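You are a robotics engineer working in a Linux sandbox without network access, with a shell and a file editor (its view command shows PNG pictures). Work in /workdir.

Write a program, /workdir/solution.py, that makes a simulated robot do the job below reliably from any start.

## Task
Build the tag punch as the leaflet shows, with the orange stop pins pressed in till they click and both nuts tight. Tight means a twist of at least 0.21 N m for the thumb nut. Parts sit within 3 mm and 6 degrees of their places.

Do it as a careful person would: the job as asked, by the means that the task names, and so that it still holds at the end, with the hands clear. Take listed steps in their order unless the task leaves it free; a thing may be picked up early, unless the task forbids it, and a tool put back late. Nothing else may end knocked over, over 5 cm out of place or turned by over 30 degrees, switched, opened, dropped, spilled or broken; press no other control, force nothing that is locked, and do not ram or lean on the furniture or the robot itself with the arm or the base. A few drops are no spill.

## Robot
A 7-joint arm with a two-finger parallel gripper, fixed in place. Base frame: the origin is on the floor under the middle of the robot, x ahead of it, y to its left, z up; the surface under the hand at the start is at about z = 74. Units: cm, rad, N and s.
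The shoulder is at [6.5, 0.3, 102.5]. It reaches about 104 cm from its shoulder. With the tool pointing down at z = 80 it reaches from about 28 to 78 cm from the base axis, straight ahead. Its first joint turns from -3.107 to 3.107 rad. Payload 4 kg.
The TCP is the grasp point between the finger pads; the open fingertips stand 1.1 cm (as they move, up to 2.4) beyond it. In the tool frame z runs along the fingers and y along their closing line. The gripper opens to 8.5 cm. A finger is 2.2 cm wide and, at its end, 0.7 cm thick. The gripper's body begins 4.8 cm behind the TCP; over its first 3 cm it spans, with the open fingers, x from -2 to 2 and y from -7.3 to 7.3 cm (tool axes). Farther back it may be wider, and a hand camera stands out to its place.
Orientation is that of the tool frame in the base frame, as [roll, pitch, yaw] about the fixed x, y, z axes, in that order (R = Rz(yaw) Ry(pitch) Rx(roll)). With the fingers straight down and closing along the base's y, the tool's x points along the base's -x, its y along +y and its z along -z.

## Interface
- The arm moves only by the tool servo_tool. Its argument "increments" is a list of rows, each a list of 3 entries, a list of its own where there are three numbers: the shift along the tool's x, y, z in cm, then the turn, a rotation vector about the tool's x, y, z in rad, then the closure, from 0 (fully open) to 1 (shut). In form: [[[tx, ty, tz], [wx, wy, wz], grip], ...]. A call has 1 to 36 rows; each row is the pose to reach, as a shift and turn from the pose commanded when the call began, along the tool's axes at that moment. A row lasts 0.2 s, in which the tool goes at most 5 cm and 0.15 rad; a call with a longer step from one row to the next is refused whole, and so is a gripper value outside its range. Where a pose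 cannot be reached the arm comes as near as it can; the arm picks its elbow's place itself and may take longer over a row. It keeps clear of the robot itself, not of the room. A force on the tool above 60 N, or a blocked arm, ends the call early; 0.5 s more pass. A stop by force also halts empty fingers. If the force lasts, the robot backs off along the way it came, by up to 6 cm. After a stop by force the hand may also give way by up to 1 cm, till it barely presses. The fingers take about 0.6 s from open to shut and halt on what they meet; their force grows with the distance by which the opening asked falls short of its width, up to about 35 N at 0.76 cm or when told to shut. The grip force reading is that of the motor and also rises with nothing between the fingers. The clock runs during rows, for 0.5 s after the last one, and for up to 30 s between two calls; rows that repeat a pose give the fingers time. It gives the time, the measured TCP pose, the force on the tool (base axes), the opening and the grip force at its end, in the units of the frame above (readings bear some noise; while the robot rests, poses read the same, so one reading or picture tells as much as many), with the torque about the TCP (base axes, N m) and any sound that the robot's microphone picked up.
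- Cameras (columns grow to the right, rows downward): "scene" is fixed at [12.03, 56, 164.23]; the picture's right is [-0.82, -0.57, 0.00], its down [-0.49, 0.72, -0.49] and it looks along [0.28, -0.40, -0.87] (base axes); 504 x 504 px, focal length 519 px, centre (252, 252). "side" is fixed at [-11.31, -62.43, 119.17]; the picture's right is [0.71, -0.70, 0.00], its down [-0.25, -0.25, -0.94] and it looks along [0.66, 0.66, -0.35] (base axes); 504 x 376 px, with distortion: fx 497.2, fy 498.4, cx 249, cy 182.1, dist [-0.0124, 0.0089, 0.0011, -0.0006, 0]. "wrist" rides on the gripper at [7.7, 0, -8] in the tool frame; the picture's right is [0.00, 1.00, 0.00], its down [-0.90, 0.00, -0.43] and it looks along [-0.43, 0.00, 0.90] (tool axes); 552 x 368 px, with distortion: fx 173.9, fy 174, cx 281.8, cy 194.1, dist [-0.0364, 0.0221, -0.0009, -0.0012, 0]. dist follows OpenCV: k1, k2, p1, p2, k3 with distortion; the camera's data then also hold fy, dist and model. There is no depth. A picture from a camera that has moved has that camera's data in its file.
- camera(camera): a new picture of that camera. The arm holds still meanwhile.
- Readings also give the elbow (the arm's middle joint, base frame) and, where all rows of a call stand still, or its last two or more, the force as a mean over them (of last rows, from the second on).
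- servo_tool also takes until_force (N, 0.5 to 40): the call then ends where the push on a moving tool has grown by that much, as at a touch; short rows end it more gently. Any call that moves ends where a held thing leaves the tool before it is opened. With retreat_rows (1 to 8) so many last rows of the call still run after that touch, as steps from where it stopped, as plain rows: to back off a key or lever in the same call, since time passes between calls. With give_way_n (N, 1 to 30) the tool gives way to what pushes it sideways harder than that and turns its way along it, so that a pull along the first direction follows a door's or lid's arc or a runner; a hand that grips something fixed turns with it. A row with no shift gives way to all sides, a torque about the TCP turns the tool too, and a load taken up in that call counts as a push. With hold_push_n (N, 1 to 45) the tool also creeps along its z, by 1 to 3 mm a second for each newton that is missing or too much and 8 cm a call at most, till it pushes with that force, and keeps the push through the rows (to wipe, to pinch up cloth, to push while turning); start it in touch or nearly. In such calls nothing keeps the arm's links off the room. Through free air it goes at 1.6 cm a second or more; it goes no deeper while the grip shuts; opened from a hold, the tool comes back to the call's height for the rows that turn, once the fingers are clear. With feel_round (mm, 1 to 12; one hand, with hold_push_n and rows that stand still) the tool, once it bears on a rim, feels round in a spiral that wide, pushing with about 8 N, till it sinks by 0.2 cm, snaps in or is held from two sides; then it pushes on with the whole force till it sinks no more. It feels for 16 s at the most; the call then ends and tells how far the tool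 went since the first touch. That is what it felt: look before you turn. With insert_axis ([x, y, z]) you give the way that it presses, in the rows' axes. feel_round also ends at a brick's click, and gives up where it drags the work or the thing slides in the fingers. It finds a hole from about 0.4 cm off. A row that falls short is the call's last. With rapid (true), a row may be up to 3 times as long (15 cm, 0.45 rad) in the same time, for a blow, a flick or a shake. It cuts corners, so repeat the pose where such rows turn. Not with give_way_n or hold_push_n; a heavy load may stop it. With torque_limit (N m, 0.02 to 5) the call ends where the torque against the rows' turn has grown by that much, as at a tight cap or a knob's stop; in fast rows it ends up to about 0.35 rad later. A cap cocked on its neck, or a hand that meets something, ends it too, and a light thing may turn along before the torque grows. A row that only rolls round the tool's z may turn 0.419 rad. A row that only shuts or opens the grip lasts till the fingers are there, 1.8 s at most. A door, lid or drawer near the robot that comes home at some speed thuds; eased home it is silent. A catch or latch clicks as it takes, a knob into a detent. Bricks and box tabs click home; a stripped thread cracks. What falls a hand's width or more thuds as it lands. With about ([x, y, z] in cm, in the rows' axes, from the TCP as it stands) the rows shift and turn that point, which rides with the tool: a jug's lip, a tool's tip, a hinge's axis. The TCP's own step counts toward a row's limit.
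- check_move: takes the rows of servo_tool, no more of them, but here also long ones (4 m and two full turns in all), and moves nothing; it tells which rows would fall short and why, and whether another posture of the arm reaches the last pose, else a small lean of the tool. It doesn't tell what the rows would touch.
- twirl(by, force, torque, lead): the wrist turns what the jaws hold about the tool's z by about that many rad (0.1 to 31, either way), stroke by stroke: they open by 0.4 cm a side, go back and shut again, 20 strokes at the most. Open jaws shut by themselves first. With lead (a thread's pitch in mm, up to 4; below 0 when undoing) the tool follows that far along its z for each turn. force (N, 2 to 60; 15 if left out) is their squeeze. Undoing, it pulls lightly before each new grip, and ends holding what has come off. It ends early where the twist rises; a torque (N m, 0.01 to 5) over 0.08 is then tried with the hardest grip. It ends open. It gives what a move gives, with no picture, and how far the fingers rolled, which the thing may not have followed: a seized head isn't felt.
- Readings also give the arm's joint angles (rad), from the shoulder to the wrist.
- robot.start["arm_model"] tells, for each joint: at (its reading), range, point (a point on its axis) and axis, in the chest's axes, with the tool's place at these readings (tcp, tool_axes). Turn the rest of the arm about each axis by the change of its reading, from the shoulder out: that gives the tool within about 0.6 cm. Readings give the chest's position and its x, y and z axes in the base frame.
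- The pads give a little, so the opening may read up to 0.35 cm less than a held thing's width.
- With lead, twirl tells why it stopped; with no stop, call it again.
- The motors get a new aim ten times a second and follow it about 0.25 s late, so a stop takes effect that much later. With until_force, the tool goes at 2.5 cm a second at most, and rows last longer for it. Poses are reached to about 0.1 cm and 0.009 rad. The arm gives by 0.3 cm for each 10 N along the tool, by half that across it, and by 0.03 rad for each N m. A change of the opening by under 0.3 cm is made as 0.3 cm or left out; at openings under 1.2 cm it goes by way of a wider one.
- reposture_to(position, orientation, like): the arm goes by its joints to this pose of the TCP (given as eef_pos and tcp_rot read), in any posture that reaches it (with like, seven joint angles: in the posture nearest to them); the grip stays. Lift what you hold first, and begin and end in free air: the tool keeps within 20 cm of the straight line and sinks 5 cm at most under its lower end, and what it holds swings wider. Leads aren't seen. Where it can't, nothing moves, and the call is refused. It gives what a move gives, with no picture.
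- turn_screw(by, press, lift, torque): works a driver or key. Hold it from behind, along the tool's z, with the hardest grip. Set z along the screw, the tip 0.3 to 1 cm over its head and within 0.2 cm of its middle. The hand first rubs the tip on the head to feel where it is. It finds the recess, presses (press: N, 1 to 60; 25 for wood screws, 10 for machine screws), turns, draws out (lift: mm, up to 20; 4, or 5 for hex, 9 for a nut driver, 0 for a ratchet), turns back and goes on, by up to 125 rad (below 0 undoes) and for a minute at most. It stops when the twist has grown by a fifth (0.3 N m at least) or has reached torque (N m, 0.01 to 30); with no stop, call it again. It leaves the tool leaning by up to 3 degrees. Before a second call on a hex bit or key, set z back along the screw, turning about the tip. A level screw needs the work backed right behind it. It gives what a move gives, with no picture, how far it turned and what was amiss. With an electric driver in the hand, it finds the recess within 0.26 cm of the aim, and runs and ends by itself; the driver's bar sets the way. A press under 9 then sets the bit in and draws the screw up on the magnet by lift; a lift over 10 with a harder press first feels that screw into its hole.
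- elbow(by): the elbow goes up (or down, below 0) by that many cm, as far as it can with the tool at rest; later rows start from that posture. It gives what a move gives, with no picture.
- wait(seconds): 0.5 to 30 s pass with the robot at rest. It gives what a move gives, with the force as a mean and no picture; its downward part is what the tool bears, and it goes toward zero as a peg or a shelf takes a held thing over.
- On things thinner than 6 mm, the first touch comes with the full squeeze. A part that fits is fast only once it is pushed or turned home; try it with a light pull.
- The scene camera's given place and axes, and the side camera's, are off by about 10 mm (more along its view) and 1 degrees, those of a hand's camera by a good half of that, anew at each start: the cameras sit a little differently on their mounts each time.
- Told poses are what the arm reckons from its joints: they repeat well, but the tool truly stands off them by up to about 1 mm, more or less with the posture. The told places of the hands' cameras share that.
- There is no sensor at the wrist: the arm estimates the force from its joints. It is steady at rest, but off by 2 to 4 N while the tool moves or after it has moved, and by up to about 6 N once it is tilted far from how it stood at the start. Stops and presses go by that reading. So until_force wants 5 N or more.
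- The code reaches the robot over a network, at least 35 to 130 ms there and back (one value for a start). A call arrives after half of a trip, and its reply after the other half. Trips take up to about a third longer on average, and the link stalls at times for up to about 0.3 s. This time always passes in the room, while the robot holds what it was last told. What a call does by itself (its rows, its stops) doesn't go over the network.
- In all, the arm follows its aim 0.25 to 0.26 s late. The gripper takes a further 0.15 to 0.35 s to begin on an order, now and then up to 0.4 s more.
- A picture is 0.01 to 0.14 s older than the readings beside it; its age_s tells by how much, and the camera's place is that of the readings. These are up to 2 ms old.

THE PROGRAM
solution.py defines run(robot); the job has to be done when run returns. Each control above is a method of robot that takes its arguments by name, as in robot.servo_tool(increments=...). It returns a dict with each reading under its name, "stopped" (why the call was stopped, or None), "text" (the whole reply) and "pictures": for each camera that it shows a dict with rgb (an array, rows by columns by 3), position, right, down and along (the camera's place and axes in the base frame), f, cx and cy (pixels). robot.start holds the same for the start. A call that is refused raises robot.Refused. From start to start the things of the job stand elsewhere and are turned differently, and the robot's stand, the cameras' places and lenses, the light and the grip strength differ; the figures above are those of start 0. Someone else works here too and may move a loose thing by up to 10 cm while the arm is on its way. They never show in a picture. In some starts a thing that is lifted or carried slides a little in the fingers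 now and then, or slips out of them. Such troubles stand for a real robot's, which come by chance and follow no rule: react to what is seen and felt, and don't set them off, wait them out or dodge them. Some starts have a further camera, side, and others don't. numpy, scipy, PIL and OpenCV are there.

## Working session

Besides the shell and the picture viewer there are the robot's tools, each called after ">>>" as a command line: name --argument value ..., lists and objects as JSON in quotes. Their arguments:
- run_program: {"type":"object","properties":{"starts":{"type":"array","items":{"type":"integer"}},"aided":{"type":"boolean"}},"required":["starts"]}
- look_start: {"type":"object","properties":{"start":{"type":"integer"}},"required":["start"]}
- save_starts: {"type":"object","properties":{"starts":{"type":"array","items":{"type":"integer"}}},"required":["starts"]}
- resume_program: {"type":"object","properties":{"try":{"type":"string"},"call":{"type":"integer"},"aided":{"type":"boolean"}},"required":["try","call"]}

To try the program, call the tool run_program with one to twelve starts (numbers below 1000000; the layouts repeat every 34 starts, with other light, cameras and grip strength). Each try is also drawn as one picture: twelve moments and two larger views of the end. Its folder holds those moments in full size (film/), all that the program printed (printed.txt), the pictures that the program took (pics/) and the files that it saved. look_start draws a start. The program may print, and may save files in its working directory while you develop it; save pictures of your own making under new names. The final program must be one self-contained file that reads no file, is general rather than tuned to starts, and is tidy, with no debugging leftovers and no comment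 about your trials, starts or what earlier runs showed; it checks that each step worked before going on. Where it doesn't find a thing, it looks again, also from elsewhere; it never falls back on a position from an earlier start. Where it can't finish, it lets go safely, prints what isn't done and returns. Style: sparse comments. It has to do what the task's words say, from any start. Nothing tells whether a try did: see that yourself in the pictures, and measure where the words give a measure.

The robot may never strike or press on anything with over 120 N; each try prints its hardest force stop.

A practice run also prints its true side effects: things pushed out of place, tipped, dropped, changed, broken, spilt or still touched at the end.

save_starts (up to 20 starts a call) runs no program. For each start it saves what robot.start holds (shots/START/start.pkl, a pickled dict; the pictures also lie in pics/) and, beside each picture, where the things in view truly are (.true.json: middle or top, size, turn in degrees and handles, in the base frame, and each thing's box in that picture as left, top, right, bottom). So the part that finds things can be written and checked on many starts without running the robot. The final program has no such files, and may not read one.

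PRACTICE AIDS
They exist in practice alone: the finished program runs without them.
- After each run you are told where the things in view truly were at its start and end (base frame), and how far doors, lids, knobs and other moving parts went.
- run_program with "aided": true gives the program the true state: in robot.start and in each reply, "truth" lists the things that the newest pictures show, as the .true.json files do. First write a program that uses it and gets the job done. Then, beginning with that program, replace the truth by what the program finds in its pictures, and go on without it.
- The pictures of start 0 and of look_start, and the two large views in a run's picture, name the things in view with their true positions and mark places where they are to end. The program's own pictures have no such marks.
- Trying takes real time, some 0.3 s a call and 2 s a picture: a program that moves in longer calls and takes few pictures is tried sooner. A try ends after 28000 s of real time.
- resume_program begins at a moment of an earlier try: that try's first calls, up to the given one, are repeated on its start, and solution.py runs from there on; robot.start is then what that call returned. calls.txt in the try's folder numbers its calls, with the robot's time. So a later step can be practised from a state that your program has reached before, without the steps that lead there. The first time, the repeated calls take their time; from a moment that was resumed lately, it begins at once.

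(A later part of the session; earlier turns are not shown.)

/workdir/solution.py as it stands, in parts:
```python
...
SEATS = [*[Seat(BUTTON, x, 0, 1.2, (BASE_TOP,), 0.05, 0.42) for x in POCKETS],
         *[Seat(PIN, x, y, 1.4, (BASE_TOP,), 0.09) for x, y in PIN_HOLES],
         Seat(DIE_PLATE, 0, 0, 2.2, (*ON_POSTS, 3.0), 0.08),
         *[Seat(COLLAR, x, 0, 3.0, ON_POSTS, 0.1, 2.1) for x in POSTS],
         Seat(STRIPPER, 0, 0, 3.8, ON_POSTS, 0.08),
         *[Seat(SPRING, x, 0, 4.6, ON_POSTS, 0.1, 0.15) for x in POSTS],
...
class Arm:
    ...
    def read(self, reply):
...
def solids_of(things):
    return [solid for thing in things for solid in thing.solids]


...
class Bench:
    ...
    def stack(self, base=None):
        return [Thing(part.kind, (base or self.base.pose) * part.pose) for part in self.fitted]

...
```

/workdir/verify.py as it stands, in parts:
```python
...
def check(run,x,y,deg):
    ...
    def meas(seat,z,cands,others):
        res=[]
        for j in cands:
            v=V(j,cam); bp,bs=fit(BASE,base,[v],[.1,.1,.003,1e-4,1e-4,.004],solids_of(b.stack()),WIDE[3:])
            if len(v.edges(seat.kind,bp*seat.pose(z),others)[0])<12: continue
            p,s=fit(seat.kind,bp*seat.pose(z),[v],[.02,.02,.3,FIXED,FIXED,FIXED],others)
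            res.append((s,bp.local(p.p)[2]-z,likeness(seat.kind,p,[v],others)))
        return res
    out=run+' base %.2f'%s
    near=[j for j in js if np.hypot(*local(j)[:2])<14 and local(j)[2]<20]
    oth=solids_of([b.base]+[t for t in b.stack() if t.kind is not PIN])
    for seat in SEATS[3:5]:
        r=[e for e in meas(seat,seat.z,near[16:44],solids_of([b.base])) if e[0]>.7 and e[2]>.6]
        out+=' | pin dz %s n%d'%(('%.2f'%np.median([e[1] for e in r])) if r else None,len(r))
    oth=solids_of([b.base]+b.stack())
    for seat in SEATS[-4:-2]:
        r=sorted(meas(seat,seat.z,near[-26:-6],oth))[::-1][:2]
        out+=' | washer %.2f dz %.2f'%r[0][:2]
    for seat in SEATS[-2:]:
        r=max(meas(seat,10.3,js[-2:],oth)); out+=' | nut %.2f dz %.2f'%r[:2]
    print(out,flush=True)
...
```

View /workdir/runs/043_start121/film.png

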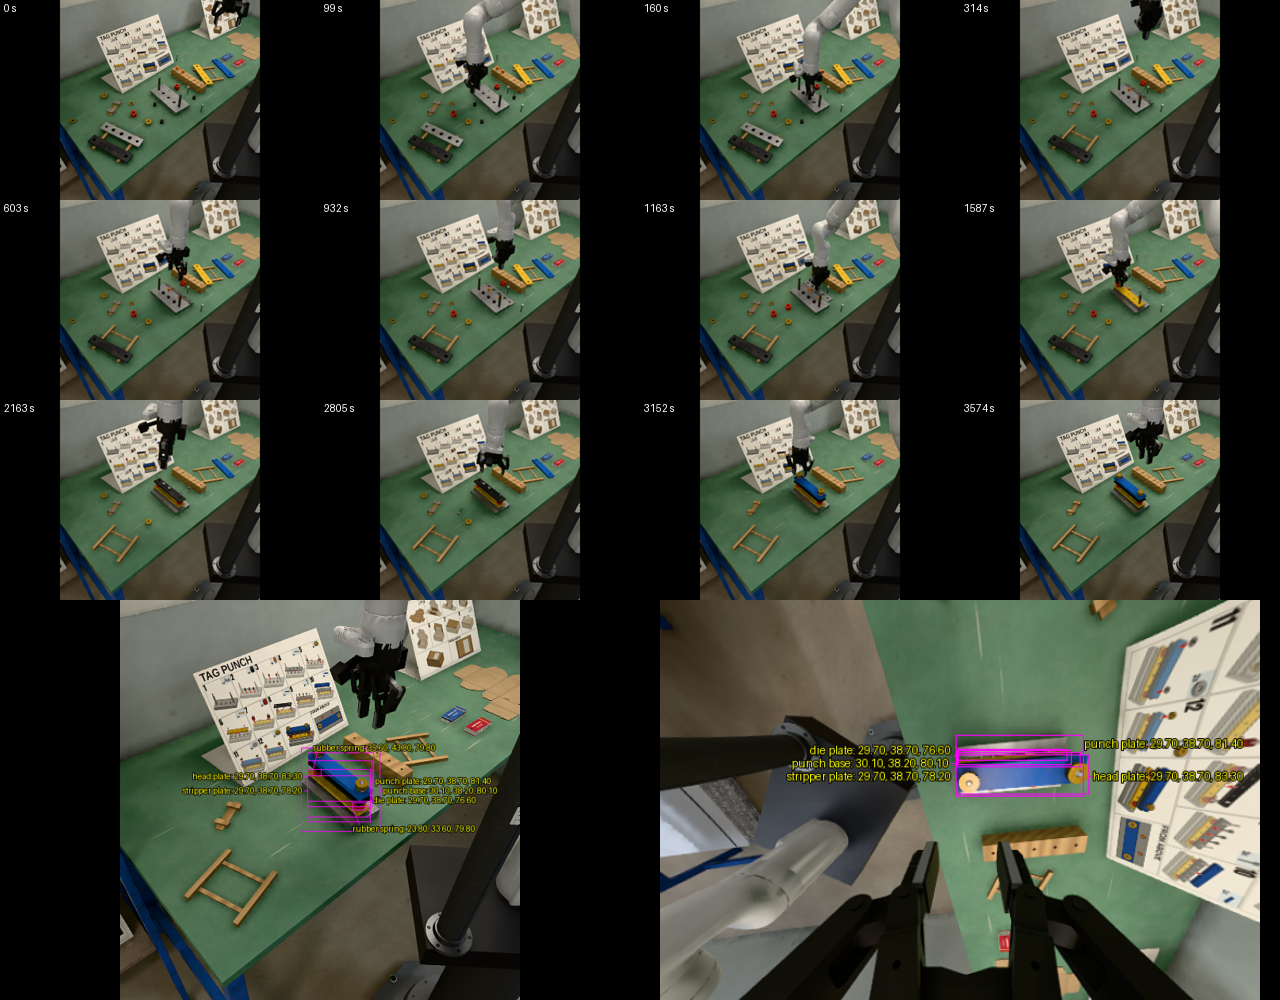

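>>> run_program --starts '[123,124,125,126,127,128,129,130,131,132,133,134]'

```text
start 123: the program ran to its end; ended at 1719 s after 949 calls; force stops 0; side effects: none; picture: runs/044_start123/film.png
truly, at the start (base frame, cm): punch base middle [47.7, 51.6, 80.1], turned -39.0 degrees; die plate middle [18.5, 62.6, 75.6], turned 20.0 degrees; stripper plate middle [64.6, 22.5, 75.6], turned 50.0 degrees; punch plate middle [15.9, 69.9, 75.6], turned 20.0 degrees; head plate middle [76.7, 17.4, 74.9], turned -172.0 degrees; die button middle [55.4, 38.4, 74.9], turned -180.0 degrees; hole punch middle [75.7, 37.4, 76.4], turned -128.0 degrees; die button middle [50.7, 36.8, 74.9], turned 167.0 degrees; hole punch middle [42.9, 36.6, 76.4], turned -129.0 degrees; die button middle [23.4, 41.5, 74.9], turned -143.0 degrees; hole punch middle [48.4, 63.3, 76.4], turned 144.0 degrees; spacer collar middle [43.7, 68.8, 74.4], turned 166.0 degrees; rubber spring middle [27.2, 48.3, 75.2], turned 139.0 degrees; washer middle [34.6, 69.0, 75.3], turned -50.0 degrees; spacer collar middle [32.0, 54.8, 74.4], turned 149.0 degrees; rubber spring middle [35.5, 35.8, 75.2], turned 145.0 degrees
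truly, at the end (base frame, cm): punch base middle [47.7, 51.6, 80.1], turned -39.0 degrees; die plate middle [47.3, 51.2, 76.6], turned -39.0 degrees; stripper plate middle [47.3, 51.2, 78.2], turned -39.0 degrees; punch plate middle [47.3, 51.2, 81.4], turned -39.0 degrees; head plate middle [47.2, 51.2, 83.3], turned 141.0 degrees; die button middle [47.3, 51.2, 76.1], turned -147.0 degrees; hole punch middle [50.5, 48.6, 80.4], turned -137.0 degrees; die button middle [44.0, 53.8, 76.1], turned 100.0 degrees; hole punch middle [47.3, 51.2, 80.3], turned -121.0 degrees; die button middle [50.6, 48.6, 76.1], turned -96.0 degrees; hole punch middle [44.0, 53.7, 80.3], turned 165.0 degrees; spacer collar middle [53.4, 46.3, 77.4], turned 143.0 degrees; rubber spring middle [53.4, 46.3, 79.8], turned 129.0 degrees; washer middle [53.3, 46.3, 84.1], turned -56.0 degrees; spacer collar middle [41.2, 56.0, 77.4], turned 139.0 degrees; rubber spring middle [41.2, 56.1, 79.8], turned 152.0 degrees
Setback: the die button is not where it was seen.
Setback: the die button slipped out of the fingers.
Setback: the stripper plate slipped out of the fingers.
The tag punch is built.

start 124: the program ran to its end; ended at 1376 s after 735 calls; force stops 0; side effects: none; picture: runs/044_start124/film.png
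truly, at the start (base frame, cm): punch base middle [35.0, 44.2, 80.1], turned 35.0 degrees; die plate middle [22.6, 63.8, 75.6], turned 38.0 degrees; stripper plate middle [67.0, 21.0, 75.6], turned 47.0 degrees; punch plate middle [17.8, 69.9, 75.6], turned 38.0 degrees; head plate middle [69.3, 3.2, 74.6], turned -150.0 degrees; die button middle [30.8, 60.7, 74.9], turned 158.0 degrees; hole punch middle [49.6, 21.4, 76.4], turned -91.0 degrees; die button middle [45.8, 41.0, 74.9], turned -66.0 degrees; hole punch middle [47.9, 35.4, 76.4], turned 52.0 degrees; die button middle [62.9, 36.5, 74.9], turned 48.0 degrees; hole punch middle [53.1, 32.1, 76.4], turned -86.0 degrees; spacer collar middle [18.1, 43.9, 74.4], turned -135.0 degrees; rubber spring middle [29.5, 53.3, 75.2], turned -8.0 degrees; washer middle [39.4, 63.0, 75.3], turned -45.0 degrees; spacer collar middle [54.9, 36.8, 74.4], turned 37.0 degrees; rubber spring middle [52.2, 52.3, 75.2], turned -22.0 degrees
truly, at the end (base frame, cm): punch base middle [35.0, 44.3, 80.1], turned 35.0 degrees; die plate middle [35.4, 43.8, 76.6], turned 35.0 degrees; stripper plate middle [35.4, 43.8, 78.2], turned 35.0 degrees; punch plate middle [35.4, 43.8, 81.4], turned 35.0 degrees; head plate middle [35.4, 43.7, 83.3], turned -145.0 degrees; die button middle [35.4, 43.8, 76.1], turned 176.0 degrees; hole punch middle [38.8, 46.2, 80.3], turned -42.0 degrees; die button middle [32.0, 41.4, 76.1], turned -72.0 degrees; hole punch middle [32.0, 41.5, 80.4], turned 88.0 degrees; die button middle [38.8, 46.1, 76.1], turned 124.0 degrees; hole punch middle [35.3, 43.8, 80.4], turned 6.0 degrees; spacer collar middle [29.0, 39.3, 77.4], turned -86.0 degrees; rubber spring middle [29.0, 39.3, 79.8], turned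 56.0 degrees; washer middle [41.8, 48.2, 84.1], turned 33.0 degrees; rubber spring middle [41.8, 48.2, 79.8], turned 57.0 degrees; washer middle [29.0, 39.3, 84.1], turned 49.0 degrees
The tag punch is built.

start 125: the program ran to its end; ended at 1699 s after 947 calls; force stops 0; side effects: none; picture: runs/044_start125/film.png
truly, at the start (base frame, cm): punch base middle [35.4, 39.0, 80.1], turned -45.0 degrees; die plate middle [11.6, 58.8, 75.6], turned 59.0 degrees; stripper plate middle [53.4, 14.7, 75.6], turned 47.0 degrees; punch plate middle [4.9, 62.7, 75.6], turned 59.0 degrees; head plate middle [68.1, 11.6, 75.6], turned -9.0 degrees; die button middle [21.3, 23.5, 74.9], turned 58.0 degrees; hole punch middle [26.7, 29.9, 76.4], turned 82.0 degrees; die button middle [44.9, 45.7, 74.9], turned 102.0 degrees; hole punch middle [61.3, 25.5, 76.4], turned -115.0 degrees; die button middle [28.5, 22.4, 74.9], turned -83.0 degrees; hole punch middle [31.9, 19.7, 76.4], turned 61.0 degrees; spacer collar middle [23.1, 34.5, 74.4], turned 46.0 degrees; rubber spring middle [18.3, 32.6, 75.2], turned -47.0 degrees; washer middle [28.1, 60.1, 75.3], turned -28.0 degrees; spacer collar middle [33.3, 71.4, 74.4], turned -157.0 degrees; rubber spring middle [-2.1, 50.2, 75.2], turned -80.0 degrees
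truly, at the end (base frame, cm): punch base middle [35.4, 39.0, 80.1], turned -45.0 degrees; die plate middle [35.0, 38.5, 76.6], turned -45.0 degrees; stripper plate middle [35.0, 38.5, 78.2], turned 135.0 degrees; punch plate middle [35.0, 38.5, 81.4], turned 135.0 degrees; head plate middle [35.0, 38.5, 83.3], turned 135.0 degrees; die button middle [37.9, 35.6, 76.1], turned 116.0 degrees; hole punch middle [32.0, 41.5, 80.3], turned 112.0 degrees; die button middle [32.0, 41.5, 76.1], turned 26.0 degrees; hole punch middle [38.0, 35.5, 80.4], turned -56.0 degrees; die button middle [35.0, 38.5, 76.1], turned -6.0 degrees; hole punch middle [35.0, 38.5, 80.3], turned 77.0 degrees; spacer collar middle [29.5, 44.1, 77.4], turned 72.0 degrees; rubber spring middle [29.5, 44.1, 79.8], turned -78.0 degrees; washer middle [40.5, 33.0, 84.1], turned -46.0 degrees; spacer collar middle [40.5, 33.0, 77.4], turned -179.0 degrees; rubber spring middle [40.5, 33.1, 79.8], turned -141.0 degrees
Setback: the die plate slipped out of the fingers.
Setback: the rubber spring is not where it was seen.
The tag punch is built.

start 126: the program ran to its end; ended at 1872 s after 1017 calls; force stops 0; side effects: none; picture: runs/044_start126/film.png
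truly, at the start (base frame, cm): punch base middle [34.4, 47.7, 80.1], turned -38.0 degrees; die plate middle [12.9, 63.1, 75.6], turned 41.0 degrees; stripper plate middle [52.4, 20.1, 75.6], turned 61.0 degrees; punch plate middle [7.9, 69.0, 75.6], turned 41.0 degrees; head plate middle [61.7, 12.1, 75.6], turned 78.0 degrees; die button middle [24.0, 60.0, 74.9], turned 3.0 degrees; hole punch middle [35.6, 57.9, 76.4], turned -121.0 degrees; die button middle [35.9, 32.2, 74.9], turned 36.0 degrees; hole punch middle [47.0, 52.0, 76.4], turned -110.0 degrees; die button middle [20.0, 55.0, 74.9], turned 26.0 degrees; hole punch middle [68.1, 29.9, 76.4], turned 99.0 degrees; spacer collar middle [3.5, 54.2, 74.4], turned -106.0 degrees; rubber spring middle [16.6, 40.2, 75.2], turned 62.0 degrees; washer middle [28.1, 72.0, 75.3], turned -56.0 degrees; spacer collar middle [29.9, 38.1, 74.4], turned -167.0 degrees; rubber spring middle [25.0, 42.4, 75.2], turned -118.0 degrees
truly, at the end (base frame, cm): punch base middle [34.4, 47.7, 80.1], turned -38.0 degrees; die plate middle [34.1, 47.3, 76.6], turned 142.0 degrees; stripper plate middle [34.1, 47.2, 78.2], turned 142.0 degrees; punch plate middle [34.1, 47.2, 81.4], turned 142.0 degrees; head plate middle [34.1, 47.2, 83.3], turned 142.0 degrees; die button middle [34.1, 47.2, 76.1], turned 6.0 degrees; hole punch middle [30.8, 49.8, 80.4], turned -84.0 degrees; die button middle [30.8, 49.8, 76.1], turned -14.0 degrees; hole punch middle [34.1, 47.3, 80.4], turned -101.0 degrees; die button middle [37.4, 44.6, 76.1], turned 26.0 degrees; hole punch middle [37.4, 44.7, 80.4], turned 166.0 degrees; spacer collar middle [40.2, 42.4, 77.4], turned -143.0 degrees; rubber spring middle [40.2, 42.4, 79.8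], turned 112.0 degrees; washer middle [40.2, 42.4, 84.1], turned -54.0 degrees; spacer collar middle [28.0, 52.0, 77.4], turned -173.0 degrees; rubber spring middle [28.0, 52.0, 79.8], turned -112.0 degrees
Setback: the die button is not where it was seen.
Setback: the die button slipped out of the fingers.
Setback: the rubber spring slipped out of the fingers.
The tag punch is built.

start 127: the program ran to its end; ended at 1509 s after 799 calls; force stops 0; side effects: none; picture: runs/044_start127/film.png
truly, at the start (base frame, cm): punch base middle [38.2, 39.8, 80.1], turned -42.0 degrees; die plate middle [17.9, 58.4, 75.6], turned 48.0 degrees; stripper plate middle [59.6, 16.7, 75.6], turned 42.0 degrees; punch plate middle [12.1, 63.5, 75.6], turned 48.0 degrees; head plate middle [62.4, 1.7, 74.6], turned 31.0 degrees; die button middle [48.8, 47.1, 74.9], turned 40.0 degrees; hole punch middle [42.5, 12.8, 76.4], turned -95.0 degrees; die button middle [51.0, 30.2, 74.9], turned 155.0 degrees; hole punch middle [32.7, 34.4, 76.4], turned -25.0 degrees; die button middle [37.0, 29.4, 74.9], turned -156.0 degrees; hole punch middle [75.8, 21.6, 76.4], turned -127.0 degrees; spacer collar middle [24.8, 28.3, 74.4], turned 146.0 degrees; rubber spring middle [31.7, 55.7, 75.2], turned -8.0 degrees; washer middle [34.0, 64.9, 75.3], turned -40.0 degrees; spacer collar middle [21.0, 38.9, 74.4], turned -108.0 degrees; rubber spring middle [55.2, 39.8, 75.2], turned -143.0 degrees
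truly, at the end (base frame, cm): punch base middle [38.2, 39.9, 80.1], turned -42.0 degrees; die plate middle [37.8, 39.4, 76.6], turned 138.0 degrees; stripper plate middle [37.8, 39.4, 78.2], turned 138.0 degrees; punch plate middle [37.8, 39.4, 81.4], turned 138.0 degrees; head plate middle [37.8, 39.4, 83.3], turned 138.0 degrees; die button middle [37.8, 39.4, 76.1], turned 70.0 degrees; hole punch middle [37.8, 39.5, 80.3], turned -62.0 degrees; die button middle [40.9, 36.6, 76.1], turned -114.0 degrees; hole punch middle [34.7, 42.2, 80.3], turned 23.0 degrees; die button middle [34.7, 42.2, 76.1], turned 119.0 degrees; hole punch middle [40.9, 36.6, 80.4], turned -141.0 degrees; spacer collar middle [32.0, 44.6, 77.4], turned 130.0 degrees; rubber spring middle [43.6, 34.2, 79.8], turned -22.0 degrees; washer middle [43.6, 34.2, 84.1], turned -57.0 degrees; spacer collar middle [43.6, 34.2, 77.4], turned -136.0 degrees; rubber spring middle [32.0, 44.6, 79.8], turned -141.0 degrees
Setback: the fingers did not get the spacer collar.
The tag punch is built.

start 128: the program ran to its end; ended at 1430 s after 761 calls; force stops 0; side effects: none; picture: runs/044_start128/film.png
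truly, at the start (base frame, cm): punch base middle [32.0, 51.4, 80.1], turned 39.0 degrees; die plate middle [13.4, 65.4, 75.6], turned 52.0 degrees; stripper plate middle [55.1, 24.0, 75.6], turned 46.0 degrees; punch plate middle [7.2, 70.1, 75.6], turned 52.0 degrees; head plate middle [64.4, 7.6, 74.6], turned -138.0 degrees; die button middle [6.0, 49.9, 74.9], turned 4.0 degrees; hole punch middle [44.0, 50.9, 76.4], turned -117.0 degrees; die button middle [35.1, 31.6, 74.9], turned 131.0 degrees; hole punch middle [35.8, 20.9, 76.4], turned -144.0 degrees; die button middle [22.4, 30.3, 74.9], turned 78.0 degrees; hole punch middle [67.5, 26.5, 76.4], turned -26.0 degrees; spacer collar middle [38.4, 41.4, 74.4], turned -167.0 degrees; rubber spring middle [33.5, 76.7, 75.2], turned 141.0 degrees; washer middle [25.7, 66.7, 75.3], turned -39.0 degrees; spacer collar middle [24.2, 55.8, 74.4], turned -42.0 degrees; rubber spring middle [15.1, 44.0, 75.2], turned -147.0 degrees
truly, at the end (base frame, cm): punch base middle [32.0, 51.4, 80.1], turned 39.0 degrees; die plate middle [32.4, 51.0, 76.6], turned 39.0 degrees; stripper plate middle [32.4, 51.0, 78.2], turned 39.0 degrees; punch plate middle [32.4, 51.0, 81.4], turned 39.0 degrees; head plate middle [32.5, 51.0, 83.3], turned -141.0 degrees; die button middle [35.6, 53.6, 76.1], turned 121.0 degrees; hole punch middle [29.2, 48.4, 80.4], turned -108.0 degrees; die button middle [29.2, 48.3, 76.1], turned 65.0 degrees; hole punch middle [32.4, 51.0, 80.4], turned -43.0 degrees; die button middle [32.4, 51.0, 76.1], turned 117.0 degrees; hole punch middle [35.6, 53.7, 80.4], turned 28.0 degrees; rubber spring middle [38.5, 56.0, 79.8], turned -103.0 degrees; washer middle [38.5, 55.9, 84.1], turned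 25.0 degrees; spacer collar middle [26.4, 46.0, 77.4], turned 16.0 degrees; rubber spring middle [26.4, 46.1, 79.8], turned -95.0 degrees; washer middle [26.5, 46.0, 84.1], turned 26.0 degrees
The tag punch is built.

start 129: the program ran to its end; ended at 1444 s after 798 calls; force stops 0; side effects: none; picture: runs/044_start129/film.png
truly, at the start (base frame, cm): punch base middle [37.5, 42.2, 80.1], turned -48.0 degrees; die plate middle [11.0, 55.7, 75.6], turned 33.0 degrees; stripper plate middle [61.6, 16.0, 75.6], turned 41.0 degrees; punch plate middle [6.8, 62.2, 75.6], turned 33.0 degrees; head plate middle [63.2, 5.0, 75.8], turned 47.0 degrees; die button middle [37.6, 30.5, 74.9], turned -150.0 degrees; hole punch middle [53.3, 47.4, 76.4], turned -62.0 degrees; die button middle [24.0, 39.3, 74.9], turned 135.0 degrees; hole punch middle [41.6, 14.4, 76.4], turned -113.0 degrees; die button middle [32.3, 26.3, 74.9], turned -33.0 degrees; hole punch middle [43.8, 46.7, 76.4], turned -83.0 degrees; spacer collar middle [20.4, 45.4, 74.4], turned 107.0 degrees; rubber spring middle [22.7, 53.9, 75.2], turned 67.0 degrees; washer middle [31.5, 63.4, 75.3], turned -29.0 degrees; spacer collar middle [58.1, 44.5, 74.4], turned -47.0 degrees; rubber spring middle [49.6, 51.1, 75.2], turned 159.0 degrees
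truly, at the end (base frame, cm): punch base middle [37.5, 42.2, 80.1], turned -48.0 degrees; die plate middle [37.0, 41.8, 76.6], turned 132.0 degrees; stripper plate middle [37.0, 41.8, 78.2], turned 132.0 degrees; punch plate middle [37.0, 41.8, 81.4], turned 132.0 degrees; head plate middle [37.0, 41.7, 83.3], turned 132.0 degrees; die button middle [34.2, 44.9, 76.1], turned 160.0 degrees; hole punch middle [37.0, 41.8, 80.3], turned -64.0 degrees; die button middle [37.0, 41.8, 76.1], turned 150.0 degrees; hole punch middle [39.8, 38.7, 80.4], turned -40.0 degrees; die button middle [39.8, 38.7, 76.1], turned 39.0 degrees; hole punch middle [34.2, 44.9, 80.3], turned -40.0 degrees; spacer collar middle [31.8, 47.6, 77.4], turned 75.0 degrees; rubber spring middle [42.2, 36.0, 79.8], turned 33.0 degrees; washer middle [42.3, 36.0, 84.1], turned -48.0 degrees; spacer collar middle [42.2, 36.0, 77.4], turned -17.0 degrees; rubber spring middle [31.8, 47.5, 79.8], turned 113.0 degrees
Setback: the thumb nut is not where it was seen.
The tag punch is built.

start 130: the program ran to its end; ended at 1443 s after 796 calls; force stops 0; side effects: none; picture: runs/044_start130/film.png
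truly, at the start (base frame, cm): punch base middle [39.7, 32.2, 80.1], turned -138.0 degrees; die plate middle [16.7, 50.9, 75.6], turned 36.0 degrees; stripper plate middle [61.5, 14.7, 75.6], turned 37.0 degrees; punch plate middle [12.1, 57.2, 75.6], turned 36.0 degrees; head plate middle [59.2, -0.2, 75.4], turned 66.0 degrees; die button middle [36.4, 16.1, 74.9], turned 99.0 degrees; hole punch middle [58.2, 39.1, 76.4], turned -133.0 degrees; die button middle [29.7, 45.1, 74.9], turned 111.0 degrees; hole punch middle [47.7, 28.2, 76.4], turned 88.0 degrees; die button middle [29.7, 14.3, 74.9], turned -10.0 degrees; hole punch middle [49.0, 48.4, 76.4], turned 128.0 degrees; spacer collar middle [28.9, 22.2, 74.4], turned 70.0 degrees; rubber spring middle [35.4, 64.9, 75.2], turned -56.0 degrees; washer middle [35.0, 52.9, 75.3], turned -49.0 degrees; spacer collar middle [30.3, 58.9, 74.4], turned -63.0 degrees; rubber spring middle [20.5, 36.8, 75.2], turned -136.0 degrees
truly, at the end (base frame, cm): punch base middle [39.7, 32.2, 80.1], turned -138.0 degrees; die plate middle [39.3, 32.7, 76.6], turned 42.0 degrees; stripper plate middle [39.3, 32.7, 78.2], turned 42.0 degrees; punch plate middle [39.3, 32.7, 81.4], turned 42.0 degrees; head plate middle [39.3, 32.7, 83.3], turned 42.0 degrees; die button middle [39.3, 32.7, 76.1], turned -177.0 degrees; hole punch middle [36.2, 29.9, 80.3], turned -77.0 degrees; die button middle [42.4, 35.5, 76.1], turned 112.0 degrees; hole punch middle [42.4, 35.6, 80.4], turned 145.0 degrees; die button middle [36.3, 29.9, 76.1], turned 22.0 degrees; hole punch middle [39.4, 32.7, 80.4], turned -160.0 degrees; spacer collar middle [45.1, 37.9, 77.4], turned 169.0 degrees; rubber spring middle [33.6, 27.5, 79.8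], turned 2.0 degrees; spacer collar middle [33.6, 27.5, 77.4], turned 7.0 degrees; rubber spring middle [45.1, 38.0, 79.8], turned -94.0 degrees; thumb nut middle [33.6, 27.4, 85.1], turned 126.0 degrees
Setback: the spacer collar is not where it was seen.
The tag punch is built.

start 131: the program ran to its end; ended at 1381 s after 737 calls; force stops 0; side effects: none; picture: runs/044_start131/film.png
truly, at the start (base frame, cm): punch base middle [47.4, 3.3, 80.1], turned -88.0 degrees; die plate middle [49.6, 34.4, 75.6], turned 2.0 degrees; stripper plate middle [44.0, -27.5, 75.6], turned 0.0 degrees; punch plate middle [49.4, 42.2, 75.6], turned 2.0 degrees; head plate middle [50.0, -45.8, 74.6], turned -3.0 degrees; die button middle [45.4, -12.1, 74.9], turned 129.0 degrees; hole punch middle [56.2, -7.6, 76.4], turned -141.0 degrees; die button middle [28.9, -0.4, 74.9], turned -133.0 degrees; hole punch middle [28.1, -18.8, 76.4], turned -128.0 degrees; die button middle [28.5, -4.4, 74.9], turned -112.0 degrees; hole punch middle [51.6, -12.7, 76.4], turned -5.0 degrees; spacer collar middle [33.9, 20.1, 74.4], turned -25.0 degrees; rubber spring middle [40.1, 17.4, 75.2], turned -144.0 degrees; washer middle [55.6, 26.1, 75.3], turned -120.0 degrees; spacer collar middle [57.3, -11.6, 74.4], turned -10.0 degrees; rubber spring middle [46.1, 18.5, 75.2], turned 106.0 degrees
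truly, at the end (base frame, cm): punch base middle [47.4, 3.3, 80.1], turned -88.0 degrees; die plate middle [46.8, 3.3, 76.6], turned 92.0 degrees; stripper plate middle [46.8, 3.3, 78.2], turned 92.0 degrees; punch plate middle [46.8, 3.3, 81.4], turned 92.0 degrees; head plate middle [46.8, 3.3, 83.3], turned 92.0 degrees; die button middle [46.7, 7.5, 76.1], turned 97.0 degrees; hole punch middle [46.7, 7.5, 80.4], turned -78.0 degrees; die button middle [46.8, 3.3, 76.1], turned -119.0 degrees; hole punch middle [47.0, -0.9, 80.3], turned -125.0 degrees; die button middle [47.0, -0.9, 76.1], turned -36.0 degrees; hole punch middle [46.8, 3.3, 80.3], turned 13.0 degrees; spacer collar middle [47.1, -4.5, 77.4], turned -48.0 degrees; rubber spring middle [47.2, -4.5, 79.8], turned -170.0 degrees; washer middle [47.2, -4.5, 84.1], turned -90.0 degrees; spacer collar middle [46.5, 11.1, 77.4], turned 15.0 degrees; rubber spring middle [46.5, 11.1, 79.8], turned 64.0 degrees
The tag punch is built.

start 132: the program ran to its end; ended at 1354 s after 715 calls; force stops 0; side effects: none; picture: runs/044_start132/film.png
truly, at the start (base frame, cm): punch base middle [39.8, 48.6, 80.1], turned -53.0 degrees; die plate middle [12.7, 69.7, 75.6], turned 43.0 degrees; stripper plate middle [54.6, 20.2, 75.6], turned 54.0 degrees; punch plate middle [7.4, 75.4, 75.6], turned 43.0 degrees; head plate middle [74.7, 22.3, 74.6], turned 76.0 degrees; die button middle [50.2, 51.5, 74.9], turned -1.0 degrees; hole punch middle [64.1, 30.2, 76.4], turned 40.0 degrees; die button middle [38.0, 25.0, 74.9], turned -173.0 degrees; hole punch middle [38.6, 34.2, 76.4], turned -85.0 degrees; die button middle [24.9, 46.4, 74.9], turned 80.0 degrees; hole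 punch middle [53.0, 48.2, 76.4], turned -123.0 degrees; spacer collar middle [31.7, 42.5, 74.4], turned -63.0 degrees; rubber spring middle [22.4, 68.2, 75.2], turned 112.0 degrees; washer middle [30.3, 71.9, 75.3], turned -51.0 degrees; spacer collar middle [32.4, 32.7, 74.4], turned -64.0 degrees; rubber spring middle [42.9, 64.8, 75.2], turned -68.0 degrees
truly, at the end (base frame, cm): punch base middle [39.8, 48.6, 80.1], turned -53.0 degrees; die plate middle [39.3, 48.3, 76.6], turned 127.0 degrees; stripper plate middle [39.3, 48.3, 78.2], turned 127.0 degrees; punch plate middle [39.3, 48.3, 81.4], turned 127.0 degrees; head plate middle [39.3, 48.2, 83.3], turned 127.0 degrees; die button middle [36.8, 51.6, 76.1], turned -130.0 degrees; hole punch middle [41.8, 45.0, 80.3], turned 92.0 degrees; die button middle [41.9, 44.9, 76.1], turned -101.0 degrees; hole punch middle [39.3, 48.4, 80.4], turned -91.0 degrees; die button middle [39.3, 48.3, 76.1], turned 75.0 degrees; hole punch middle [36.8, 51.6, 80.4], turned 122.0 degrees; spacer collar middle [34.6, 54.5, 77.4], turned -88.0 degrees; rubber spring middle [44.1, 42.1, 79.8], turned 46.0 degrees; washer middle [44.1, 42.0, 84.1], turned -70.0 degrees; spacer collar middle [44.1, 42.1, 77.4], turned -64.0 degrees; rubber spring middle [34.6, 54.4, 79.8], turned -92.0 degrees
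The tag punch is built.

start 133: the program ran to its end; ended at 2490 s after 1388 calls; force stops 0; side effects: none; picture: runs/044_start133/film.png
truly, at the start (base frame, cm): punch base middle [34.0, 36.8, 80.1], turned 129.0 degrees; die plate middle [5.4, 60.8, 75.6], turned 48.0 degrees; stripper plate middle [49.0, 20.9, 75.6], turned 44.0 degrees; punch plate middle [-0.3, 66.1, 75.6], turned 48.0 degrees; head plate middle [58.5, 7.1, 74.6], turned 88.0 degrees; die button middle [18.3, 50.3, 74.9], turned 122.0 degrees; hole punch middle [49.0, 38.5, 76.4], turned 28.0 degrees; die button middle [36.1, 15.1, 74.9], turned -164.0 degrees; hole punch middle [41.4, 49.6, 76.4], turned -20.0 degrees; die button middle [16.6, 29.6, 74.9], turned 84.0 degrees; hole punch middle [23.1, 51.6, 76.4], turned -165.0 degrees; spacer collar middle [15.9, 73.4, 74.4], turned -158.0 degrees; rubber spring middle [11.9, 42.9, 75.2], turned 73.0 degrees; washer middle [20.3, 63.5, 75.3], turned -49.0 degrees; spacer collar middle [16.7, 56.6, 74.4], turned -167.0 degrees; rubber spring middle [16.1, 35.9, 75.2], turned 16.0 degrees
truly, at the end (base frame, cm): punch base middle [34.1, 36.8, 80.1], turned 129.0 degrees; die plate middle [34.5, 37.2, 76.6], turned 129.0 degrees; stripper plate middle [34.5, 37.2, 78.2], turned 129.0 degrees; punch plate middle [34.5, 37.2, 81.4], turned 129.0 degrees; head plate middle [34.5, 37.2, 83.3], turned 129.0 degrees; die button middle [31.9, 40.4, 76.1], turned -70.0 degrees; hole punch middle [34.5, 37.3, 80.4], turned 25.0 degrees; die button middle [34.5, 37.2, 76.1], turned -123.0 degrees; hole punch middle [37.2, 34.1, 80.4], turned 5.0 degrees; die button middle [37.2, 34.0, 76.1], turned 122.0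 degrees; hole punch middle [31.9, 40.5, 80.4], turned -154.0 degrees; spacer collar middle [29.6, 43.2, 77.4], turned 172.0 degrees; rubber spring middle [29.6, 43.2, 79.8], turned 37.0 degrees; washer middle [29.6, 43.3, 84.1], turned -58.0 degrees; spacer collar middle [39.4, 31.2, 77.4], turned 156.0 degrees; rubber spring middle [39.5, 31.2, 79.8], turned -19.0 degrees
Setback: the die button did not go in.
Setback: no die button lies where the fingers can take it.
Setback: the die plate slipped out of the fingers.
The tag punch is built.

start 134: the program ran to its end; ended at 1797 s after 999 calls; force stops 0; side effects: none; picture: runs/044_start134/film.png
truly, at the start (base frame, cm): punch base middle [24.8, 49.6, 80.1], turned -45.0 degrees; die plate middle [-2.1, 64.4, 75.6], turned 46.0 degrees; stripper plate middle [50.5, 32.8, 75.6], turned 57.0 degrees; punch plate middle [-7.8, 69.8, 75.6], turned 46.0 degrees; head plate middle [62.2, 25.8, 75.3], turned -76.0 degrees; die button middle [9.7, 47.3, 74.9], turned 48.0 degrees; hole punch middle [19.2, 62.7, 76.4], turned 179.0 degrees; die button middle [33.5, 57.9, 74.9], turned 51.0 degrees; hole punch middle [23.0, 35.9, 76.4], turned -146.0 degrees; die button middle [7.0, 59.0, 74.9], turned -151.0 degrees; hole punch middle [32.4, 23.3, 76.4], turned 136.0 degrees; spacer collar middle [18.3, 40.1, 74.4], turned -52.0 degrees; rubber spring middle [0.8, 49.4, 75.2], turned 2.0 degrees; washer middle [9.6, 73.9, 75.3], turned -30.0 degrees; spacer collar middle [28.9, 35.0, 74.4], turned -39.0 degrees; rubber spring middle [33.7, 38.8, 75.2], turned 111.0 degrees
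truly, at the end (base frame, cm): punch base middle [24.8, 49.6, 80.1], turned -45.0 degrees; die plate middle [24.4, 49.2, 76.6], turned 135.0 degrees; stripper plate middle [24.4, 49.2, 78.2], turned 135.0 degrees; punch plate middle [24.4, 49.2, 81.4], turned 135.0 degrees; head plate middle [24.4, 49.1, 83.3], turned -45.0 degrees; die button middle [21.5, 52.1, 76.1], turned -68.0 degrees; hole punch middle [24.4, 49.2, 80.4], turned 147.0 degrees; die button middle [27.3, 46.2, 76.1], turned 133.0 degrees; hole punch middle [21.4, 52.1, 80.4], turned -119.0 degrees; die button middle [24.4, 49.2, 76.1], turned -163.0 degrees; hole punch middle [27.3, 46.3, 80.4], turned -179.0 degrees; spacer collar middle [18.9, 54.7, 77.4], turned -90.0 degrees; rubber spring middle [29.9, 43.6, 79.8], turned -42.0 degrees; washer middle [29.8, 43.6, 84.1], turned -61.0 degrees; spacer collar middle [29.9, 43.7, 77.4], turned -122.0 degrees; rubber spring middle [18.9, 54.7, 79.8], turned 52.0 degrees
Setback: the die button slipped out of the fingers.
Setback: the die plate slipped out of the fingers.
Setback: the stripper plate slipped out of the fingers.
The tag punch is built.
```

```bash
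cd /workdir && python3 - <<'E'
s=open('verify.py').read()
s=s.replace("    oth=solids_of([b.base]+b.stack())\n","""    for seat in SEATS[6:8]:
        r=sorted(meas(seat,seat.z,near[26:-24],solids_of([b.base])))[::-1][:1]
        out+=' | collar %.2f dz %.2f'%r[0][:2]
    oth=solids_of([b.base]+b.stack())
""")
open('verify.py','w').write(s)
E
python3 verify.py "[('044_start123',47.7,51.6,-39),('044_start124',35.0,44.3,35),('044_start125',35.4,39.0,-45),('044_start126',34.4,47.7,-38),('044_start127',38.2,39.9,-42),('044_start128',32.0,51.4,39),('044_start129',37.5,42.2,-48),('044_start130',39.7,32.2,-138),('044_start131',47.4,3.3,-88),('044_start132',39.8,48.6,-53),('044_start133',34.1,36.8,129),('044_start134',24.8,49.6,-45)]" | sed 's/044_start//'; for s in $(seq 123 134); do echo -n "$s:$(grep -c twirl runs/044_start$s/calls.txt) "; done; echo; cat runs/04[34]_start*/printed.txt | sort | uniq -c | sort -rn; grep -l slipped runs/04[34]_start*/printed.txt | wc -l; cmp solution.py runs/044_start134/solution.py && echo same
python3 - <<'E'
import cv2,numpy as np
ims=[]
for s in range(123,135):
    im=cv2.imread(f'/workdir/runs/044_start{s}/film.png')[600:1000,660:1260]
    cv2.putText(im,str(s),(5,390),0,.8,(0,255,255),2); ims.append(cv2.resize(im,(480,320),interpolation=cv2.INTER_AREA))
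cv2.imwrite('/workdir/v/o.png',np.vstack([np.hstack(ims[i:i+4]) for i in (0,4,8)]))
E
```

```text
123 base 0.94 | pin dz -0.06 n19 | pin dz -0.01 n18 | collar 0.95 dz -0.07 | collar 0.91 dz 0.04 | washer 0.94 dz -0.05 | washer 0.92 dz -0.03 | nut 0.96 dz 0.01 | nut 0.86 dz 0.03
124 base 0.93 | pin dz -0.03 n19 | pin dz -0.08 n19 | collar 0.89 dz 0.02 | collar 0.88 dz -0.03 | washer 0.90 dz -0.01 | washer 0.82 dz 0.17 | nut 0.87 dz 0.05 | nut 0.94 dz -0.01
125 base 0.93 | pin dz 0.02 n23 | pin dz -0.01 n18 | collar 0.85 dz 0.21 | collar 0.88 dz -0.03 | washer 0.96 dz -0.03 | washer 0.92 dz -0.03 | nut 0.98 dz 0.03 | nut 0.76 dz 0.10
126 base 0.92 | pin dz -0.02 n10 | pin dz -0.01 n7 | collar 0.88 dz -0.01 | collar 0.91 dz -0.08 | washer 0.94 dz 0.00 | washer 0.98 dz -0.01 | nut 0.98 dz 0.07 | nut 0.84 dz 0.09
127 base 0.90 | pin dz -0.02 n19 | pin dz -0.01 n16 | collar 0.83 dz 0.09 | collar 0.85 dz -0.08 | washer 0.91 dz 0.01 | washer 0.94 dz -0.03 | nut 0.96 dz 0.04 | nut 0.72 dz 0.03
128 base 0.92 | pin dz -0.02 n16 | pin dz -0.09 n19 | collar 0.95 dz -0.11 | collar 0.85 dz -0.02 | washer 0.85 dz -0.07 | washer 0.94 dz 0.12 | nut 0.75 dz 0.01 | nut 0.87 dz 0.01
129 base 0.90 | pin dz 0.01 n21 | pin dz -0.05 n15 | collar 0.86 dz 0.01 | collar 0.63 dz -0.05 | washer 0.92 dz 0.01 | washer 0.96 dz 0.10 | nut 0.72 dz 0.04 | nut 0.84 dz 0.04
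130 base 0.91 | pin dz -0.06 n24 | pin dz -0.04 n14 | collar 0.88 dz -0.79 | collar 0.94 dz -0.02 | washer 0.88 dz -0.02 | washer 0.87 dz -0.01 | nut 0.94 dz 0.00 | nut 0.78 dz 0.01
131 base 0.91 | pin dz -0.03 n25 | pin dz 0.02 n20 | collar 0.34 dz -0.24 | collar 0.34 dz -0.14 | washer 0.91 dz 0.06 | washer 0.90 dz 0.04 | nut 0.96 dz 0.06 | nut 0.72 dz -0.01
132 base 0.92 | pin dz -0.04 n24 | pin dz -0.02 n14 | collar 0.85 dz 0.16 | collar 0.80 dz 0.08 | washer 0.96 dz -0.03 | washer 0.92 dz -0.01 | nut 0.98 dz 0.07 | nut 0.89 dz 0.04
133 base 0.92 | pin dz -0.06 n2 | pin dz None n0 | collar 0.81 dz -0.04 | collar 0.90 dz 0.02 | washer 0.96 dz -0.07 | washer 0.94 dz 0.04 | nut 0.75 dz 0.02 | nut 0.65 dz 0.04
134 base 0.91 | pin dz -0.05 n10 | pin dz 0.05 n8 | collar 0.83 dz 0.10 | collar 0.95 dz 0.01 | washer 0.94 dz -0.01 | washer 0.96 dz -0.08 | nut 0.72 dz 0.08 | nut 0.68 dz 0.06
123:10 124:10 125:10 126:10 127:10 128:10 129:10 130:10 131:10 132:10 133:10 134:10 
     22 The tag punch is built.
      5 Setback: the die button is not where it was seen.
      4 Setback: the die plate slipped out of the fingers.
      3 Setback: the stripper plate slipped out of the fingers.
      3 Setback: the die button slipped out of the fingers.
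      3 Setback: no hole punch lies where the fingers can take it.
      2 Setback: the washer is not seen in its seat.
      2 Setback: the spacer collar is not where it was seen.
      2 Setback: the hole punch is not where it was seen.
      2 Setback: the head plate is not where it was seen.
      2 Setback: the fingers met something on the way to the head plate.
      1 Setback: the thumb nut slipped out of the fingers.
      1 Setback: the thumb nut is not where it was seen.
      1 Setback: the spacer collar is not seen in its seat.
      1 Setback: the rubber spring slipped out of the fingers.
      1 Setback: the rubber spring is not where it was seen.
      1 Setback: the hole punch did not go in.
      1 Setback: the fingers did not get the spacer collar.
      1 Setback: the die button did not go in.
      1 Setback: the arm stopped short of its aim.
      1 Setback: no die plate lies where the fingers can take it.
      1 Setback: no die button lies where the fingers can take it.
      1 Setback: a hole punch is nowhere to be seen.
      1 Setback: a die plate is nowhere to be seen.
7
same
```

View /workdir/v/o.png

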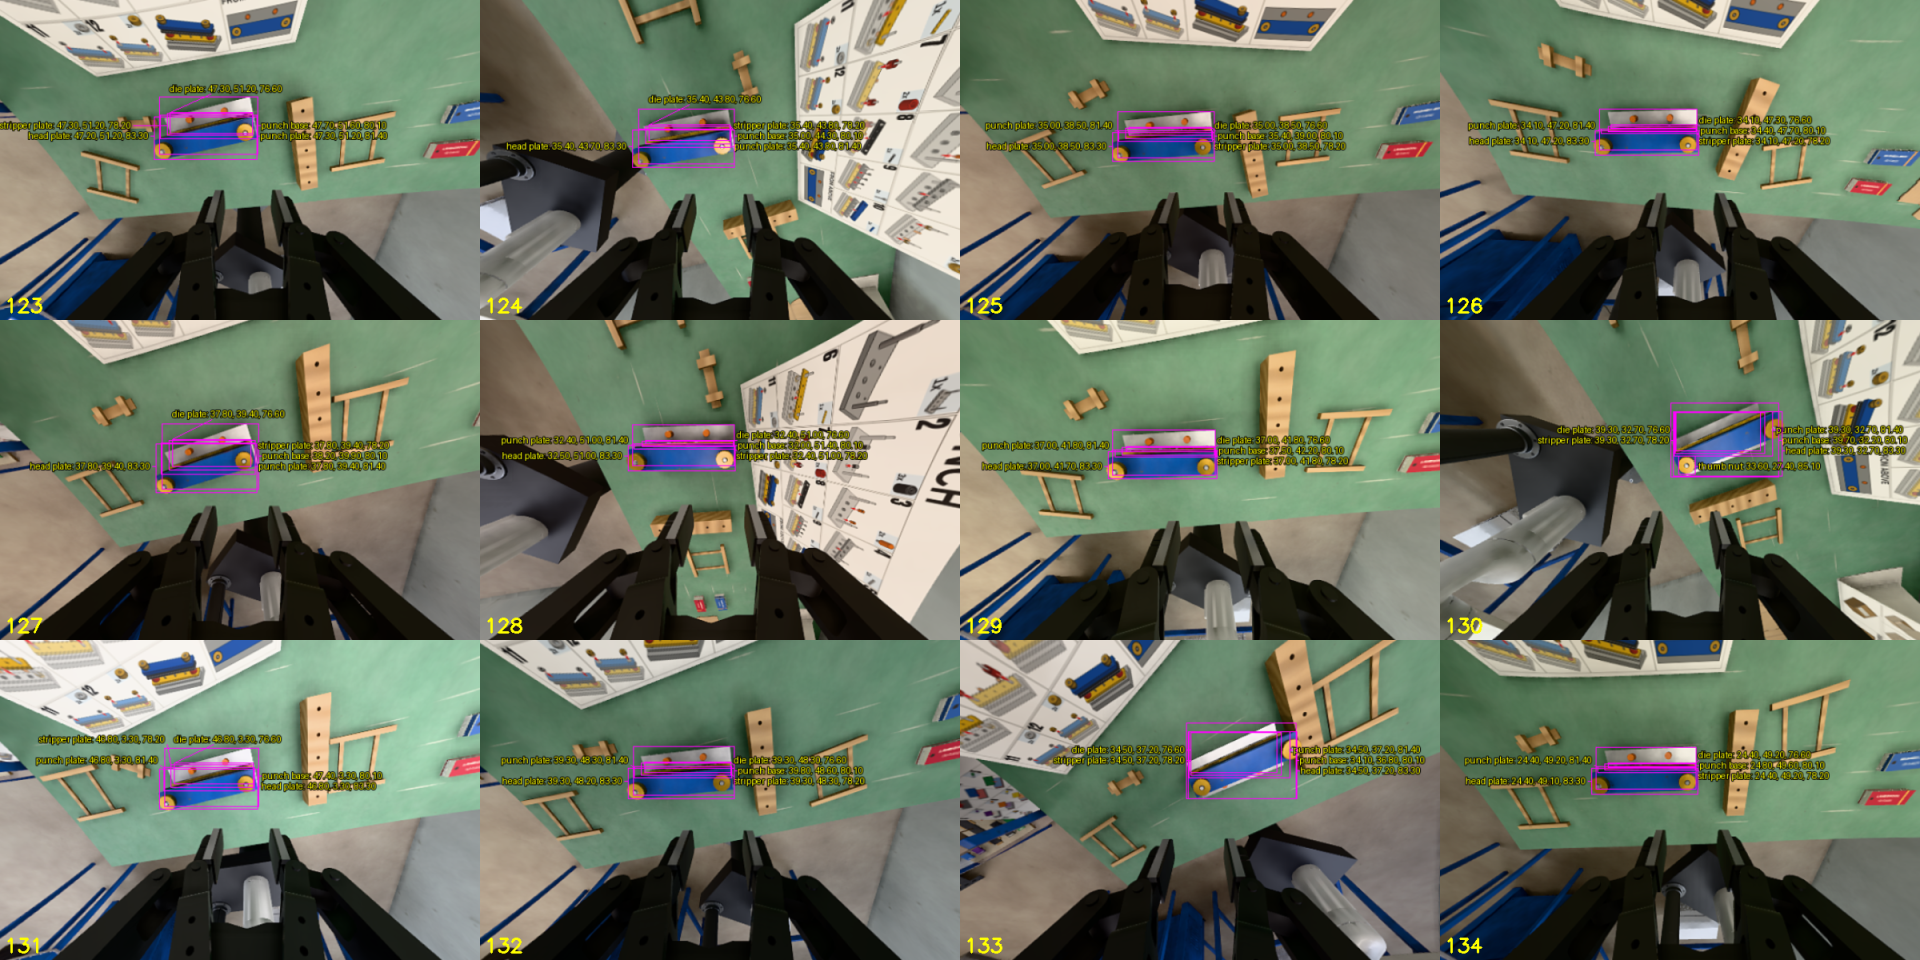

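```bash
cd /workdir && sed 's/near\[16:44\]/near[16:110]/' verify.py > verify2.py && python3 verify2.py "[('044_start133',34.1,36.8,129)]"; python3 - <<'E'
import cv2,numpy as np,glob,os
rows=[]
for run,ks in (('043_start121',(2,3,7,8,9)),('043_start122',(0,6,7,8,9)),('044_start133',(0,2,3,4,5))):
    fs=sorted(glob.glob(f'/workdir/runs/{run}/film/*.png')); r=[]
    for k in ks:
        im=cv2.imread(fs[k]); h,w=im.shape[:2]; im=cv2.resize(im,(400,int(400*h/w)),interpolation=cv2.INTER_AREA)[:400]
        im=np.vstack([im,np.zeros((400-len(im),400,3),np.uint8)]); cv2.putText(im,run[-3:]+' '+os.path.basename(fs[k])[3:-4],(5,20),0,.6,(0,255,255),2); r.append(im)
    rows.append(np.hstack(r))
cv2.imwrite('/workdir/v/o.png',np.vstack(rows))
E
```

```text
044_start133 base 0.92 | pin dz -0.03 n16 | pin dz -0.00 n16 | collar 0.81 dz -0.04 | collar 0.90 dz 0.02 | washer 0.96 dz -0.07 | washer 0.94 dz 0.04 | nut 0.75 dz 0.02 | nut 0.65 dz 0.04
```

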